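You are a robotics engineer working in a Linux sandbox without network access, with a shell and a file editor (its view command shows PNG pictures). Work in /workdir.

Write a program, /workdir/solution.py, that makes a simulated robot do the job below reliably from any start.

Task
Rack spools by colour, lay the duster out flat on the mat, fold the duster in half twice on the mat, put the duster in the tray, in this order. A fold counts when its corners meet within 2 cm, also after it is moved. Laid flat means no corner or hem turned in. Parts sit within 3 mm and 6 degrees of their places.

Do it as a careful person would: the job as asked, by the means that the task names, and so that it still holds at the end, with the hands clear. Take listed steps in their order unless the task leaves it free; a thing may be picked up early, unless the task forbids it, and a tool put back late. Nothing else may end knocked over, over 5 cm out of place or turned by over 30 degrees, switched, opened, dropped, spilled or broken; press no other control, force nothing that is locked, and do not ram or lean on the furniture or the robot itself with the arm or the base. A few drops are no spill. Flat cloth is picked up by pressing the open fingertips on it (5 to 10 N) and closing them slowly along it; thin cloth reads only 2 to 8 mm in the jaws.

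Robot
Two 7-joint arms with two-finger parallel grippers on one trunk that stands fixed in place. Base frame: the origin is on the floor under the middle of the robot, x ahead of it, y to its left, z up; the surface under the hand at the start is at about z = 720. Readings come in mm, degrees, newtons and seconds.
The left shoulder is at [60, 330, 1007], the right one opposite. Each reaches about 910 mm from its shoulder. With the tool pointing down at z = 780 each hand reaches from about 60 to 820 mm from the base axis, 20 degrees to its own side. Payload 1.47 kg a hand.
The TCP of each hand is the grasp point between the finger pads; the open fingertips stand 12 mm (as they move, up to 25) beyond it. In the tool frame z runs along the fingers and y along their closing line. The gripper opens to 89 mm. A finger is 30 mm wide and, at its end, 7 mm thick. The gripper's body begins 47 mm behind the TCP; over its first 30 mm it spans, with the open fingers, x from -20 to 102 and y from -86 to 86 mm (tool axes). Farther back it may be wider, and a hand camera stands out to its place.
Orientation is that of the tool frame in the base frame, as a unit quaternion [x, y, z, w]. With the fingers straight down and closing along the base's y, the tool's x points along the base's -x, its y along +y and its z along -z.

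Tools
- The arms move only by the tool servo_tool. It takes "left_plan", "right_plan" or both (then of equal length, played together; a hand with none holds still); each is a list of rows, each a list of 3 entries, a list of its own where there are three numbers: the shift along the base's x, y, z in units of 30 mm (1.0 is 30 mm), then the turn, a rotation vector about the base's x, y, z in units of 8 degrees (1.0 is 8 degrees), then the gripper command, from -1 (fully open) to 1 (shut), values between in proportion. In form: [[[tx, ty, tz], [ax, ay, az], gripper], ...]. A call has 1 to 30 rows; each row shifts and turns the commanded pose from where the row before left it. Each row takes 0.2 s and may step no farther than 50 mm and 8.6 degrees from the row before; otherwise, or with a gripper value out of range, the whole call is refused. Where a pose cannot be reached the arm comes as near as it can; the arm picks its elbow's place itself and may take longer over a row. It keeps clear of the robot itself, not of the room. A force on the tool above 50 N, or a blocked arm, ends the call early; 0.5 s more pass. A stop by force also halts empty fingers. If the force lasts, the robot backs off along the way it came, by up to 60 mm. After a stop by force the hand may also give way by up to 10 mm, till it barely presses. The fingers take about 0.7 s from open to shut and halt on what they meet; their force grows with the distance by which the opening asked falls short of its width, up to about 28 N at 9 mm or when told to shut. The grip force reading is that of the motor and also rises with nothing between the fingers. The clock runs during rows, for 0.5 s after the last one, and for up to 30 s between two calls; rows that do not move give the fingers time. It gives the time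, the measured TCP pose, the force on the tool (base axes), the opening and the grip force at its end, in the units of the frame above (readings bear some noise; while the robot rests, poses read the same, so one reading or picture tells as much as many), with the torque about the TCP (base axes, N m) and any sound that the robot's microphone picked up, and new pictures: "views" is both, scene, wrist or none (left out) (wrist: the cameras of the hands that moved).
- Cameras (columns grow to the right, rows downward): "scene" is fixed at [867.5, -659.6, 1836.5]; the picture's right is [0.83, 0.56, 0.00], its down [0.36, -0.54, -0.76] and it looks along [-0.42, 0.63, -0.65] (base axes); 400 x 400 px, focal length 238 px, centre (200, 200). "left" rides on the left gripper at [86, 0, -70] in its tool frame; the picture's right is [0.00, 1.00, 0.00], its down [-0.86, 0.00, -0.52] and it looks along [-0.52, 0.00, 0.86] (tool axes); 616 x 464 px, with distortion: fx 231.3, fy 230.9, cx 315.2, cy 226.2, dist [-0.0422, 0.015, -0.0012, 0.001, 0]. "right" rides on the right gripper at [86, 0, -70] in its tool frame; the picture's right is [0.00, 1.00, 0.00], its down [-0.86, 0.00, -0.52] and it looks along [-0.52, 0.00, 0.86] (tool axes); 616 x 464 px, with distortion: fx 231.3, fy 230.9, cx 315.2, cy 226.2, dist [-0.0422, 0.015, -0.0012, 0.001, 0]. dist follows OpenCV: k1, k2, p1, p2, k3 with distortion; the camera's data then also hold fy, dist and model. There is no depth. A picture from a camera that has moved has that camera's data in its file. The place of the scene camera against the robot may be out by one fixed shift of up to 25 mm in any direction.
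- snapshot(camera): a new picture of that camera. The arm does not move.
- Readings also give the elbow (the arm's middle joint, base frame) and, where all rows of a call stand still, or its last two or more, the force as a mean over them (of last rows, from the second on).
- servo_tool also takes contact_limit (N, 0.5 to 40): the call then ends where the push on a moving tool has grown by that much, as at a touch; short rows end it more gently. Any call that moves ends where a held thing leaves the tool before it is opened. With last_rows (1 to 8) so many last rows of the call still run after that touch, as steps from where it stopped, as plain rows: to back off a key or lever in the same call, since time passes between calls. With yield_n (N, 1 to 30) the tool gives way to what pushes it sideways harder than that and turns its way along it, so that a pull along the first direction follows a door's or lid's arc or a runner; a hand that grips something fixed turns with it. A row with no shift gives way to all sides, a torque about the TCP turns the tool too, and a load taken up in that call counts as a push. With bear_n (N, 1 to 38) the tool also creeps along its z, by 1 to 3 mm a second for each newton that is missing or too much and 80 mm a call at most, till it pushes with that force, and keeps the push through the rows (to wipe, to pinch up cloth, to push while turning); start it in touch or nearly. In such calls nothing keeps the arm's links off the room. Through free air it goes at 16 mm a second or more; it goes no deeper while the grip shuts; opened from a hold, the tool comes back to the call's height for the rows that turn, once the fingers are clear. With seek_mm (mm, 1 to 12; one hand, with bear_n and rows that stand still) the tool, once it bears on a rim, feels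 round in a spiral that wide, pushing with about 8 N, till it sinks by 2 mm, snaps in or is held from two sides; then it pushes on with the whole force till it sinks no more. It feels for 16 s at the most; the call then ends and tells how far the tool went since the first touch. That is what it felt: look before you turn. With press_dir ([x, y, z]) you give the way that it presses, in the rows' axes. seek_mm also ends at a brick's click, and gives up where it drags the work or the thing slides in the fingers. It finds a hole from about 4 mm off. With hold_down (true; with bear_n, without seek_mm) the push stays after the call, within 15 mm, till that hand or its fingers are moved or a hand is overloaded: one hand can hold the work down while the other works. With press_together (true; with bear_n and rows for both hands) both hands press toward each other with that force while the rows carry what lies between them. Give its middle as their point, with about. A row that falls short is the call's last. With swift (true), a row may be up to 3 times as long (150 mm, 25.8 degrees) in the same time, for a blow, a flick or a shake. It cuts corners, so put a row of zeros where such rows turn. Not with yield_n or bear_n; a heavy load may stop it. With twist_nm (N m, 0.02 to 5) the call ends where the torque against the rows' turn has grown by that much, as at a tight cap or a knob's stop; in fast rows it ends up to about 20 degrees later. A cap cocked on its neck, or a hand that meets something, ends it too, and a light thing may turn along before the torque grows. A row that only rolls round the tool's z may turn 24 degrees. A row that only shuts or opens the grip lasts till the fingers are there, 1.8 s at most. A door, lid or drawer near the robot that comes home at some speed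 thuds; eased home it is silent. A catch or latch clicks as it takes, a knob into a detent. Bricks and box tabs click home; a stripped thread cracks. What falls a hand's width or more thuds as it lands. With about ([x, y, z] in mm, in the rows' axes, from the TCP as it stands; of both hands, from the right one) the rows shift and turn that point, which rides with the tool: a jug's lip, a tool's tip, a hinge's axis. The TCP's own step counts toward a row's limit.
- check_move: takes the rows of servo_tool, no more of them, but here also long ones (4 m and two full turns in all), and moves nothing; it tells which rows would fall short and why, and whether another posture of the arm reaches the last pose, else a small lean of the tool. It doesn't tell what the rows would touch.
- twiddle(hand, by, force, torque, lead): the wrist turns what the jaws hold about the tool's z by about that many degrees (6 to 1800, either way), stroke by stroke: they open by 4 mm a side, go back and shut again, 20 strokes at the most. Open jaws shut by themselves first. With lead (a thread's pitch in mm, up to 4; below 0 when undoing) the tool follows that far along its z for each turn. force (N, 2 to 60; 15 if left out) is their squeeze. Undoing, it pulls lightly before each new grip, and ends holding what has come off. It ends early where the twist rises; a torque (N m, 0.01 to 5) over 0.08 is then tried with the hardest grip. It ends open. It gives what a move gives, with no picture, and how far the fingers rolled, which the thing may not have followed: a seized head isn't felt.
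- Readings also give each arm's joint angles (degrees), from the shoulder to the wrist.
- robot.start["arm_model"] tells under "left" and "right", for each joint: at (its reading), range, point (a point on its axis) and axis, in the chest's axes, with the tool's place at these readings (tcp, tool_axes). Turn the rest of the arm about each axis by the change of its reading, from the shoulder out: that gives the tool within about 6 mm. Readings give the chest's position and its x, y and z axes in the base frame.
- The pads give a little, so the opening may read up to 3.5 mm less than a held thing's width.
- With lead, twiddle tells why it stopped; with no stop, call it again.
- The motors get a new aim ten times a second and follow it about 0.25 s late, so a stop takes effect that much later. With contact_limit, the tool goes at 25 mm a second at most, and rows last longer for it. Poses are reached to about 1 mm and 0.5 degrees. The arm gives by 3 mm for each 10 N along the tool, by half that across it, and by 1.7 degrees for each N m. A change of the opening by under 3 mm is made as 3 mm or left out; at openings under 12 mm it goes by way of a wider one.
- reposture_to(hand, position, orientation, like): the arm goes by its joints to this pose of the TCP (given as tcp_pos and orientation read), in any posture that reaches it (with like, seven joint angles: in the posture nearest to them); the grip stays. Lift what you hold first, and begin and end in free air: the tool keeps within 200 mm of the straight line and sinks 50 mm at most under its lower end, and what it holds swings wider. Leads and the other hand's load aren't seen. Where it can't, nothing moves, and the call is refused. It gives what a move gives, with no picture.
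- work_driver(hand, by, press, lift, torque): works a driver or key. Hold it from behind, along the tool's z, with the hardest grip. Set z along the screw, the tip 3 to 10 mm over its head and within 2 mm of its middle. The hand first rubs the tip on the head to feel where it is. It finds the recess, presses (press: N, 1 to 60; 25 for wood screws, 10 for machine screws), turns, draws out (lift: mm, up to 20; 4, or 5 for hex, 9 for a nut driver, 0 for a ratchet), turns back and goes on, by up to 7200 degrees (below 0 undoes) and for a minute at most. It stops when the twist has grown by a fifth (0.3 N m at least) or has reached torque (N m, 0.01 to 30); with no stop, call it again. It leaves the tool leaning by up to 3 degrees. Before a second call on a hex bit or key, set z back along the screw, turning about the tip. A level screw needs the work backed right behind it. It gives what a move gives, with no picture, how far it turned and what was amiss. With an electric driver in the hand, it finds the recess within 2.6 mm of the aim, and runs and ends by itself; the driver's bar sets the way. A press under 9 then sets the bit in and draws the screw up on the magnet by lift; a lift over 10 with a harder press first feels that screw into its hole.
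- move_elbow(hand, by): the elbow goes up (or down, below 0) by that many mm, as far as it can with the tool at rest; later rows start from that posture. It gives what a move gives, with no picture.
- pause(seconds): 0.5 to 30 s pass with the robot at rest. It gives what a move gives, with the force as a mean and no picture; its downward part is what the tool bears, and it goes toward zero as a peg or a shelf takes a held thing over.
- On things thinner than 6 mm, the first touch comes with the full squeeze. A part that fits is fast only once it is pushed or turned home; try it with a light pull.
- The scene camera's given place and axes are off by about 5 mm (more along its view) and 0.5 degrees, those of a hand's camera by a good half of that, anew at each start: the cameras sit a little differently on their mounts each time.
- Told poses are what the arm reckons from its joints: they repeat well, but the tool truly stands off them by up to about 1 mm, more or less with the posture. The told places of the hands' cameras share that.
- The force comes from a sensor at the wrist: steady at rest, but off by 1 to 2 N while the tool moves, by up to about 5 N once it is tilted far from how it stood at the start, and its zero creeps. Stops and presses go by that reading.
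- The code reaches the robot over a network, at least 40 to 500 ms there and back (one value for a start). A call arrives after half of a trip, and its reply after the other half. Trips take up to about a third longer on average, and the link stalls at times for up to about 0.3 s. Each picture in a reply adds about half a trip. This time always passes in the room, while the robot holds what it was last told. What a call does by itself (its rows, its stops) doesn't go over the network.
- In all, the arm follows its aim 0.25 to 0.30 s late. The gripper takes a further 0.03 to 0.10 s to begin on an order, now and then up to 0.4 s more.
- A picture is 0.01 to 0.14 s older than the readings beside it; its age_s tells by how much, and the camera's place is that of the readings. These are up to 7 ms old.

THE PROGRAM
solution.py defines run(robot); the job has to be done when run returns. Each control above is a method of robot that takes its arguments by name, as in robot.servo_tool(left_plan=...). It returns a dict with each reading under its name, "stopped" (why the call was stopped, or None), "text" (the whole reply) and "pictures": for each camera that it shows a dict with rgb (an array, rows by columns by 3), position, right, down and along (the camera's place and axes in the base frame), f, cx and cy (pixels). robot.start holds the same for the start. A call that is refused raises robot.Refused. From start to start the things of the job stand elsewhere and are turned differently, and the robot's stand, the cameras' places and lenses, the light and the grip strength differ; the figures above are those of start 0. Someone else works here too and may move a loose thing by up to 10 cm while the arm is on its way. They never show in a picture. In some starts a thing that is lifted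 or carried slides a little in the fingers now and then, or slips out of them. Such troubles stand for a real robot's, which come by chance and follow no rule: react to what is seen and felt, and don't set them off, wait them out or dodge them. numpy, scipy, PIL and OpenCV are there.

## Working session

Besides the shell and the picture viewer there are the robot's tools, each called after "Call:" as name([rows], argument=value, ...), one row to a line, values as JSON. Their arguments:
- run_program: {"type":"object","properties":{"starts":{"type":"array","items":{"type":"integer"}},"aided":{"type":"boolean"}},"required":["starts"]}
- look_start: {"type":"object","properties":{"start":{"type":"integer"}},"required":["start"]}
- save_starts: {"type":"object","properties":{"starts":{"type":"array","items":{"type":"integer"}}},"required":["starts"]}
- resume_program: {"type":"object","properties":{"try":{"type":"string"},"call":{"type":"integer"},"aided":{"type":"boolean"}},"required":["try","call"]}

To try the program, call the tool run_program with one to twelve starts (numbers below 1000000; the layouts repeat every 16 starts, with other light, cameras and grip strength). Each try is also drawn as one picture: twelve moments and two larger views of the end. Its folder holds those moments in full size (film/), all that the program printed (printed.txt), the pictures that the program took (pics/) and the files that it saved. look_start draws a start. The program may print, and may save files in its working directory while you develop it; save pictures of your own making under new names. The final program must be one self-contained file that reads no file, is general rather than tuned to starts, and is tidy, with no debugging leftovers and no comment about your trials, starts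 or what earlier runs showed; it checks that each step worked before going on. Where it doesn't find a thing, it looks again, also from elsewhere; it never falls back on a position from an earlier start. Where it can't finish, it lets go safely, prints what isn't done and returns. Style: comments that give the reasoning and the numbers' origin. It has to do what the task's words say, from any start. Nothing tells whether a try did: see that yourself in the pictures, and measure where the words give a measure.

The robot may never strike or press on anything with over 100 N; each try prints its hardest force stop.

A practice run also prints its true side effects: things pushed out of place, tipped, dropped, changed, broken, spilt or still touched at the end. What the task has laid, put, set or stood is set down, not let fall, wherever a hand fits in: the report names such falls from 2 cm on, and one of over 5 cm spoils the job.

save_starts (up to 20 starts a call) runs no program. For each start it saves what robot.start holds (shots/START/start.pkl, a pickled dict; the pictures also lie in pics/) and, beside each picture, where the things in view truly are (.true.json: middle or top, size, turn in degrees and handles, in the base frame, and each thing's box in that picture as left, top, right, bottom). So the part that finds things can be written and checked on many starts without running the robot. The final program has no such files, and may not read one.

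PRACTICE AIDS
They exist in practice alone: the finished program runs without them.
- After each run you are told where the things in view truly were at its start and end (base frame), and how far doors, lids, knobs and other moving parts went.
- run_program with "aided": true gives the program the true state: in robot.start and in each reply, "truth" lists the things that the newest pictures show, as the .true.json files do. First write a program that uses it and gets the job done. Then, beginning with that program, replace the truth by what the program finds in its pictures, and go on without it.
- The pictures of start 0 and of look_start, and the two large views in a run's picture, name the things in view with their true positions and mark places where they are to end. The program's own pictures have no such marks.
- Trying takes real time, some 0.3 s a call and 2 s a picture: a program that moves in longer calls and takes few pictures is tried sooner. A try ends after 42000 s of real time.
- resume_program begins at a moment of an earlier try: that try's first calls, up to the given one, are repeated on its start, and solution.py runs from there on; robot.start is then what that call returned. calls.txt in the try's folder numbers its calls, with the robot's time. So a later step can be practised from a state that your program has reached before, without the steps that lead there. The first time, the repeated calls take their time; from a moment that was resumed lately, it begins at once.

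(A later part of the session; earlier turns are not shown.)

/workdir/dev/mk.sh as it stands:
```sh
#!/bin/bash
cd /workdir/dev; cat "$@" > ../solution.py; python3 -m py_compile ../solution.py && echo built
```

View /workdir/dev/v/a.png

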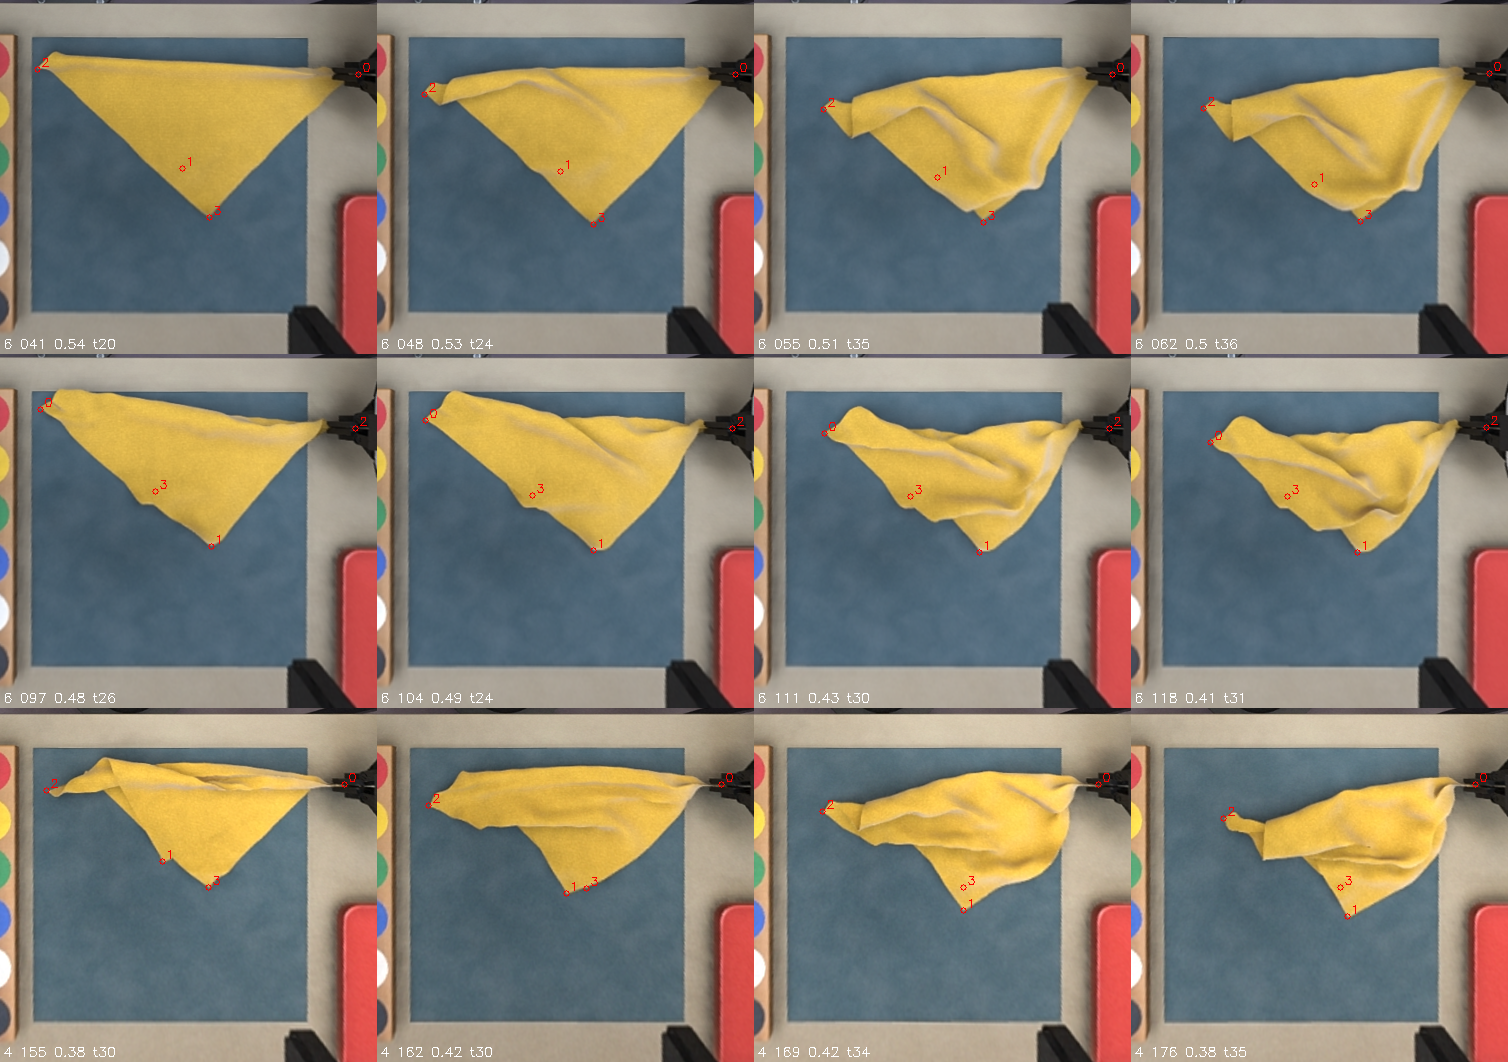

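```bash
cd /workdir && ls && wc -l src/*.py && cat mk.sh && cat src/a_core.py
```

```text
__pycache__
dev
mk.sh
pics
runs
shots
solution.py
src
start0
   51 src/_res.py
  221 src/a_core.py
  182 src/b_see.py
  127 src/c_bench.py
  507 src/c_cloth.py
  399 src/d_spool.py
   14 src/r1.py
   24 src/r2.py
   25 src/r3.py
   30 src/r4.py
   24 src/r5.py
   28 src/r6.py
   72 src/z_dev.py
 1704 total
#!/bin/bash
cd /workdir/src; cat a_core.py b_see.py $(ls c_*.py d_*.py e_*.py 2>/dev/null) z_dev.py "$@" > ../solution.py; python3 -m py_compile ../solution.py && echo built
from itertools import combinations

import numpy as np
import cv2
from scipy.optimize import least_squares, linear_sum_assignment
from scipy.spatial.transform import Rotation as Rot

L, R = HANDS = ("left", "right")
SIDE = {L: 1.0, R: -1.0}
OTHER = {L: R, R: L}
SHOULDER = {L: np.array([60.0, 330.0, 1007.0]), R: np.array([60.0, -330.0, 1007.0])}
DOWN = Rot.from_quat([0, 1, 0, 0])
OPEN = 89.0
TABLE_Z = 720.0
MAT_Z = 723.0
SQUARE = np.array([[-1.0, -1.0], [1.0, -1.0], [1.0, 1.0], [-1.0, 1.0]])


class Trouble(Exception):
    """A step did not work out; the caller lets go, looks again and decides anew."""


def V(*a):
    return np.array(a, float)


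def norm(v):
    return float(np.linalg.norm(v))


def unit(v):
    return np.asarray(v, float) / (norm(v) + 1e-12)


def perp(v):
    return V(-v[1], v[0])


def heading(v):
    return float(np.degrees(np.arctan2(v[1], v[0])))


def direction(deg):
    return V(np.cos(np.radians(deg)), np.sin(np.radians(deg)))


def wrap(deg):
    return (deg + 180) % 360 - 180


def attitude(yaw, lean=(0, 0)):
    """Tool orientation. yaw: the heading the hand camera looks to. lean: the way (xy) and degrees the fingertips swing out."""
    return Rot.from_rotvec([lean[1], -lean[0], 0], degrees=True) * Rot.from_euler("z", yaw, degrees=True) * DOWN


def azimuth(h, p):
    return heading(np.asarray(p[:2]) - SHOULDER[h][:2])


def wind(h, yaw, p):
    """The yaw's value within the one turn that the last joint allows; its stop lies where the camera faces the shoulder."""
    return azimuth(h, p) + (yaw - azimuth(h, p)) % 360 - (0 if h == L else 360)


def yaw_room(h, yaw, p):
    """Degrees left between this (wound) yaw and the last joint's nearer stop."""
    rel = (yaw - azimuth(h, p)) * SIDE[h]
    return min(rel, 360 - rel) - 5


def stretch_of(h, p, lean):
    """Shoulder to wrist, mm. The wrist lies 247 mm up the tool and 76 mm toward the shoulder; 648 is the arm's full stretch."""
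    z = attitude(0, lean).apply([0, 0, 1])
    w = np.asarray(p, float) - 247 * z - SHOULDER[h]
    return norm(w - 76 * unit(w - (w @ z) * z))


def lean_for(h, p, along=None, base=(0, 0), limit=628):
    """The least outward lean (only along the given line, if any) that brings p within reach."""
    out = unit(np.asarray(p[:2], float) - SHOULDER[h][:2])
    if along is not None:
        out = along * np.sign(along @ out)
    for a in range(0, 81, 2):
        lean = base + out * a
        if stretch_of(h, p, lean) <= limit:
            break
    return lean


def tip_length(w):
    """How far the fingertips stand beyond the TCP; the linkage swings them forward as they shut."""
    return float(np.interp(w, [0, 36, 50, 70, 84, 89], [26, 25, 23.5, 19.7, 15, 12]))


def tips_at(xy, z, yaw, lean, w):
    """The aim that puts the middle of the fingertips over xy and their lowest edge at z."""
    ax = attitude(yaw, lean).as_matrix()
    tip = ax[:, 2] * tip_length(w)
    low = abs(ax[2, 0]) * 15 + abs(ax[2, 1]) * (w / 2 + 7)
    return dict(p=V(xy[0] - tip[0], xy[1] - tip[1], z + low - tip[2]), yaw=yaw, lean=V(*lean), w=w)


def apart(a, b):
    """The room between two hands (place, yaw, lean), each taken as two balls: its body and its camera."""
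    a, b = (pose[:3] + attitude(pose[3], pose[4:6]).apply([[0, 0, -60], [75, 0, -60]]) for pose in (a, b))
    return (np.linalg.norm(a[:, None] - b, axis=2) - np.add.outer((60, 30), (60, 30))).min()


class Arms:
    """Moves the hands through lists of aims, and keeps the newest readings and pictures."""

    def __init__(self, robot):
        self.robot = robot
        self.last = robot.pause(seconds=0.5)
        self.pictures = dict(robot.start["pictures"])
        self.mount = {h: np.zeros(6) for h in HANDS}
        self.asked = {h: 0.0 if self.gap(h) < 12 else self.gap(h) for h in HANDS}
        self.rack = None

    def view(self, h):
        return View(self.pictures[h], self.mount[h])

    def pos(self, h):
        return V(*self.last[h + "_tcp_pos"])

    def rot(self, h):
        return Rot.from_quat(self.last[h + "_orientation"])

    def gap(self, h):
        return self.last[h + "_grip_width"]

    def force(self, h):
        return V(*self.last[h + "_ft_force"])

    def tips(self, h):
        return self.pos(h) + self.rot(h).apply([0, 0, tip_length(self.gap(h))])

    def yaw_lean(self, h):
        z = self.rot(h).apply([0, 0, 1])
        lean = unit(z[:2]) * np.degrees(np.arccos(np.clip(-z[2], -1, 1)))
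        yaw = heading((attitude(0, lean) * DOWN.inv()).inv().apply(self.rot(h).apply([-1, 0, 0])))
        by_joint = azimuth(h, self.pos(h)) + (180 + self.last[h + "_joint angles"][6]) * SIDE[h]
        return by_joint + wrap(yaw - by_joint), lean

    def call(self, name, **kw):
        reply = getattr(self.robot, name)(**kw)
        self.pictures.update(reply.get("pictures") or {})
        if name not in ("snapshot", "check_move"):
            self.last = reply
        return reply

    def room(self, p, yaw, lean, w):
        """How far a hand's body stays above the height of the tray's rim, and all of the hand from the filled rack."""
        if self.rack is None:
            return 99.0
        rail = [[x, y * (55 + 0.35 * w), -47] for x in (-20, 20) for y in (-1, 1)]
        camera = [[x, y, z] for x in (60, 102) for y in (-20, 20) for z in (-47, -90)]
        tips = [[x, y * (w / 2 + 7), tip_length(w)] for x in (-15, 15) for y in (-1, 1)]
        pts = p + attitude(yaw, lean).apply(rail + camera + tips)
        a, b = self.rack
        foot = a + np.outer(np.clip((pts - a) @ unit(b - a), 0, norm(b - a)), unit(b - a))
        aside = np.linalg.norm((pts - foot)[:, :2], axis=1)
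        return min(pts[:-4, 2].min() - TRAY_RIM_Z, np.maximum(aside - 30, pts[:, 2] - a[2]).min())

    def rows(self, legs, step, turn):
        """A leg maps hands to aims: p (place), z (height), d (shift), yaw, lean, w (opening); "rows" and "step" slow it."""
        path = {h: [np.r_[self.pos(h), self.yaw_lean(h)[0], self.yaw_lean(h)[1], self.asked[h]]] for h in HANDS}
        for leg in legs:
            goal, n = {}, leg.get("rows", 1)
            for h in HANDS:
                g, aim = path[h][-1].copy(), leg.get(h, {})
                g[:3] = aim.get("p", g[:3]) + aim.get("d", 0)
                g[2], g[3], g[4:6], g[6] = aim.get("z", g[2]), aim.get("yaw", g[3]), aim.get("lean", g[4:6]), aim.get("w", g[6])
                e = g - path[h][-1]
                n = max(n, int(np.ceil(norm(e[:3]) / leg.get("step", step))), int(np.ceil((abs(e[3]) + norm(e[4:6])) / turn)))
                goal[h] = g
            for h in HANDS:
                path[h] += list(np.linspace(path[h][-1], goal[h], n + 1)[1:])
        rows = {h: [] for h in HANDS if any(h in leg for leg in legs)}
        for h in rows:
            rooms = [min(self.room(a[:3], a[3], a[4:6], a[6]), apart(a, b)) for a, b in zip(path[h], path[OTHER[h]])]
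            if min(rooms) < 8: log("   ~ room", _state["n"] + 2, h, round(rooms[0]), round(min(rooms)), path[h][np.argmin(rooms)].round().tolist())  # dev
            if min(rooms) < min(rooms[0], 1) - 1:
                raise Trouble("a hand has no room for its move")
            for a, b in zip(path[h], path[h][1:]):
                spin = (attitude(b[3], b[4:6]) * attitude(a[3], a[4:6]).inv()).as_rotvec(degrees=True)
                rows[h].append([((b - a)[:3] / 30).tolist(), (spin / 8).tolist(), float(np.clip(1 - 2 * b[6] / OPEN, -1, 1))])
        return rows

    def move(self, *legs, step=40.0, turn=8.0, views="none", may_stop=False, **options):
        """Plays the legs. A stop or a pose out of reach raises Trouble, unless a stop is what the move is for."""
        rows = self.rows(legs, step, turn)
        total = len(next(iter(rows.values())))
        for i in range(0, total, 30):
            plan = {h + "_plan": rows[h][i:i + 30] for h in rows}
            reply = self.call("servo_tool", views=views if i + 30 >= total else "none", **plan, **options)
            short = "out of reach" in reply["text"]
            for h in rows:
                self.asked[h] = (1 - plan[h + "_plan"][-1][2]) * OPEN / 2
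                if (short or reply["stopped"]) and abs(self.asked[h] - self.gap(h)) > 8 and self.asked[h] > 0:
                    self.asked[h] = self.gap(h) if self.gap(h) > 12 else 0.0
            if short or (reply["stopped"] and not may_stop):
                raise Trouble(reply["stopped"] or "out of reach")
            if reply["stopped"]:
                break
        return reply

    def travel(self, *legs, **options):
        """A quick move through free air; the still row at its end stops it from cutting the corner."""
        return self.move(*legs, {h: {} for h in HANDS if any(h in leg for leg in legs)}, step=100, turn=22, swift=True, **options)

    def tidy(self, h):
        """In high, free air: brings an elbow that has drifted aside back up, as it would run the first joint into its stop at far reach."""
        joints = self.last[h + "_joint angles"]
        if abs(joints[2]) > 60:
            like = [-SIDE[h] * azimuth(h, self.pos(h)), 10, 0, 100, 0, 75, joints[6]]
            try:
                self.call("reposture_to", hand=h, position=self.pos(h).tolist(), orientation=self.rot(h).as_quat().tolist(), like=like)
            except self.robot.Refused:
                pass
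            log("   tidy", h, joints, self.last[h + "_joint angles"])  # dev
```

```bash
cd /workdir && cat src/b_see.py
```

```text
def level(xy, z):
    xy = np.asarray(xy, float)
    return np.concatenate([xy, np.full(xy.shape[:-1] + (1,), z)], -1)


class View:
    """One picture with its camera: maps between pixels and the base frame."""

    def __init__(self, pic, mount=(0, 0, 0, 0, 0, 0)):
        """mount: how far the camera sits off its told place, in its own axes: three shifts (mm), three turns (degrees)."""
        self.rgb = np.asarray(pic["rgb"])
        told = np.array([pic["right"], pic["down"], pic["along"]], float)
        self.eye = V(*pic["position"]) + V(*mount[:3]) @ told
        self.axes = Rot.from_rotvec(mount[3:], degrees=True).as_matrix().T @ told
        self.K = np.array([[pic["f"], 0, pic["cx"] - 0.5], [0, pic.get("fy", pic["f"]), pic["cy"] - 0.5], [0, 0, 1.0]])
        self.dist = np.array(pic.get("dist", np.zeros(5)), float)

    def pixels(self, pts):
        q = (np.asarray(pts, float) - self.eye) @ self.axes.T
        depth = np.maximum(q[..., 2], 1e-6)
        x, y = q[..., 0] / depth, q[..., 1] / depth
        outside = x * x + y * y > 4.0
        x, y = np.where(outside, 3.0, x), np.where(outside, 3.0, y)
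        r2 = x * x + y * y
        k1, k2, p1, p2, k3 = self.dist
        k = 1 + r2 * (k1 + r2 * (k2 + r2 * k3))
        u = x * k + 2 * p1 * x * y + p2 * (r2 + 2 * x * x)
        v = y * k + p1 * (r2 + 2 * y * y) + 2 * p2 * x * y
        return np.stack([self.K[0, 0] * u + self.K[0, 2], self.K[1, 1] * v + self.K[1, 2]], -1)

    def rays(self, px):
        n = cv2.undistortPointsIter(np.asarray(px, float).reshape(-1, 1, 2), self.K, self.dist, None, None, (3, 20, 1e-9)).reshape(-1, 2)
        return np.c_[n, np.ones(len(n))] @ self.axes

    def on_plane(self, px, z):
        d = self.rays(px)
        return self.eye + d * ((z - self.eye[2]) / d[:, 2])[:, None]

    def sample(self, pts):
        """The colours at these points of the room (an array of rows by columns by 3), and which of them the picture shows."""
        px = self.pixels(pts).astype(np.float32)
        return cv2.remap(self.rgb, px, None, cv2.INTER_CUBIC), cv2.remap(self.clear(), px, None, cv2.INTER_LINEAR) == 255

    def clear(self):
        """Pixels that the hand's own open fingers and body leave free."""
        v, u = np.indices(self.rgb.shape[:2])
        du, dv = abs(u - self.K[0, 2]), v - self.K[1, 2]
        return ((dv < 35) | ((du < 66) & (dv < 170))).astype(np.uint8) * 255


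class Plan:
    """A grid on a level z, rows along x and columns along y, onto which pictures are redrawn as seen from straight above."""

    def __init__(self, centre, half, z, scale=1.0):
        half = np.broadcast_to(half, 2)
        self.z, self.scale = z, scale
        self.origin = np.asarray(centre[:2], float) - half
        self.xy = np.stack(np.meshgrid(*[self.origin[i] + scale * np.arange(int(2 * half[i] / scale) + 1) for i in (0, 1)], indexing="ij"), -1)

    def draw(self, view):
        """The picture on this grid, and where it shows anything."""
        return view.sample(level(self.xy, self.z))

    def mm(self, col_row):
        return self.origin + self.scale * np.asarray(col_row, float)[..., ::-1]

    def cell(self, xy):
        return ((np.asarray(xy, float)[..., :2] - self.origin) / self.scale)[..., ::-1]


def yellowness(rgb):
    c = rgb.astype(np.float32) + 4
    return (c[..., 0] + c[..., 1] - 2 * c[..., 2]) / c.sum(-1)


def largest(mask):
    n, label, stats, _ = cv2.connectedComponentsWithStats(mask.astype(np.uint8))
    return label == 1 + np.argmax(stats[1:, 4]) if n > 1 else mask


class Outline:
    """The duster's shape on the table, from one or two pictures."""

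    def __init__(self, views, mat, z=724.5):
        self.views = views
        self.plan = plan = Plan(mat[:2] + V(0, 170), (320, 440), z)
        votes, seen = 0, 0
        for view in views:
            rgb, clear = plan.draw(view)
            soft = cv2.GaussianBlur(rgb, (0, 0), 1.0)
            votes = votes + (clear & (yellowness(soft) > 0.28) & (soft[..., 1] > 0.62 * soft[..., 0]))
            seen = seen + clear.astype(int)
        mask = cv2.morphologyEx(((votes == seen) & (seen > 0)).astype(np.uint8), cv2.MORPH_OPEN, np.ones((3, 3)))
        rims = cv2.findContours(mask, cv2.RETR_EXTERNAL, cv2.CHAIN_APPROX_NONE)[0]
        if not rims or max(map(cv2.contourArea, rims)) < 3000:
            raise Trouble("the duster is not in view")
        rim = max(rims, key=cv2.contourArea)
        self.mask = cv2.drawContours(np.zeros_like(mask), [rim], -1, 1, -1)
        self.area = float(self.mask.sum())
        self.whole = not np.any(cv2.dilate(self.mask, np.ones((7, 7))) & (seen == 0))
        self.centre = plan.xy[self.mask > 0].mean(0)
        self.depth = cv2.distanceTransform(self.mask, cv2.DIST_L2, 5)
        self.rim = plan.mm(rim[:, 0])
        self.polygon = plan.mm(cv2.approxPolyDP(rim, 6.0, True)[:, 0])
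        if cv2.contourArea(self.polygon.astype(np.float32), True) < 0:
            self.polygon = self.polygon[::-1]

    def inside(self, xy):
        """How far a point lies within the outline, 0 if outside."""
        c, r = np.round(self.plan.cell(xy)).astype(int)
        return float(self.depth[r, c]) if 0 <= r < self.depth.shape[0] and 0 <= c < self.depth.shape[1] else 0.0

    def wedge(self, tip, radius=40):
        """The way into the cloth from a point of the rim, and the angle that the cloth fills there."""
        pts = self.plan.xy[self.mask > 0]
        near = pts[np.linalg.norm(pts - tip, axis=1) < radius]
        return unit(near.mean(0) - tip), len(near) / (np.pi * radius ** 2) * 360

    def corners(self):
        """The four rim points that span the most: near right, far right, far left, near left."""
        hull = cv2.approxPolyDP(cv2.convexHull(self.rim.astype(np.float32)), 1.5, True)[:, 0].astype(float)
        quads = hull[np.array(list(combinations(range(len(hull)), 4)))]
        d1, d2 = quads[:, 2] - quads[:, 0], quads[:, 3] - quads[:, 1]
        quad = quads[np.argmax(abs(d1[:, 0] * d2[:, 1] - d1[:, 1] * d2[:, 0]))]
        quad = quad[np.argsort([heading(c - quad.mean(0)) for c in quad])]
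        return np.roll(quad, -np.argmax([np.sum(np.roll(quad, -k, 0) * SQUARE) for k in range(4)]), 0)

    def best_corner(self, cost=lambda c: 0):
        """The rim point most like a true corner: square close up and farther in, and standing well out. With the way in from it."""
        def fault(c):
            return abs(self.wedge(c, 12)[1] - 100) + abs(self.wedge(c, 26)[1] - 90) - 0.25 * norm(c - self.centre) + cost(c)
        tip = min(map(self.sharpen, self.polygon), key=fault)
        return tip, self.wedge(tip, 26)[0]

    def sharpen(self, rough):
        """The very tip of the bend near this point of the rim."""
        inward = self.wedge(rough, 26)[0]
        return min(self.rim[np.linalg.norm(self.rim - rough, axis=1) < 10], key=lambda c: c @ inward)

    def frame(self):
        """Where the straight lines along the four sides cross; the most that the rim falls short of a crossing or a side, and where."""
        quad, lines, faults = self.corners(), [], []
        for a, b in zip(quad, np.roll(quad, -1, 0)):
            u = unit(b - a)
            along, inward = (self.rim - a) @ u, (self.rim - a) @ perp(u)
            side = (along > 12) & (along < norm(b - a) - 12) & (abs(inward) < 45)
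            if side.sum() < 20:
                return quad, 99.0, a
            keep = side
            for _ in range(4):
                line = np.polyfit(along[keep], inward[keep], 1)
                off = inward - np.polyval(line, along)
                keep = side & (off < np.percentile(off[side], 60) + 0.5)
            lines.append((a + perp(u) * line[1], u + perp(u) * line[0]))
            faults.append((off[side].max(), self.rim[side][off[side].argmax()]))
        quad = np.array([p + d * np.linalg.solve(np.c_[d, -e], q - p)[0] for (p, d), (q, e) in zip(lines, np.roll(lines, 1, 0))])
        faults += [(gaps.min() - 2, self.rim[gaps.argmin()]) for gaps in np.linalg.norm(self.rim - quad[:, None], axis=2)]
        return quad, *max(faults, key=lambda fault: fault[0])

    def layers(self):
        """For a folded duster, on the two sides that meet at its near right corner: how far the top ends short, and the width across."""
        tip, found = self.corners()[0], []
        for end, sign in zip(self.corners()[[1, 3]], (1, -1)):
            u = unit(end - tip)
            along, across = (self.rim - tip) @ u, (self.rim - tip) @ perp(u)
            near = (along > 15) & (along < 75) & (abs(across) < 20)
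            slope, shift = np.polyfit(along[near], across[near], 1)
            p, u = tip + perp(u) * shift, unit(u + perp(u) * slope)
            inward, steps = perp(u) * sign, []
            along, across = np.arange(15, 61.0)[:, None, None], np.arange(40.0)[:, None]
            for slope in np.arange(-0.2, 0.11, 0.05):
                xy = p + along * u + (across + slope * along) * inward
                grey = self.views[0].sample(level(xy, self.plan.z + 1))[0][..., :2].mean((0, 2))
                beyond = np.r_[grey[8:], [grey[-1]] * 4]
                rise = (grey[4:] - grey[:-4] - 0.5 * (beyond - grey[4:]).clip(0)) / grey[4:]
                steps += [(r, at) for r, at in zip(rise, across[2:-2, 0]) if at + slope * 60 > 6]
            rise, at = max(steps)
            depth = (self.rim[abs((self.rim - p) @ u - 35) < 10] - p) @ inward
            found.append((at if rise > 0.028 else 0.0, np.median(depth[depth > 70]) - np.median(depth[depth < 70])))
        return np.array(found).T
```

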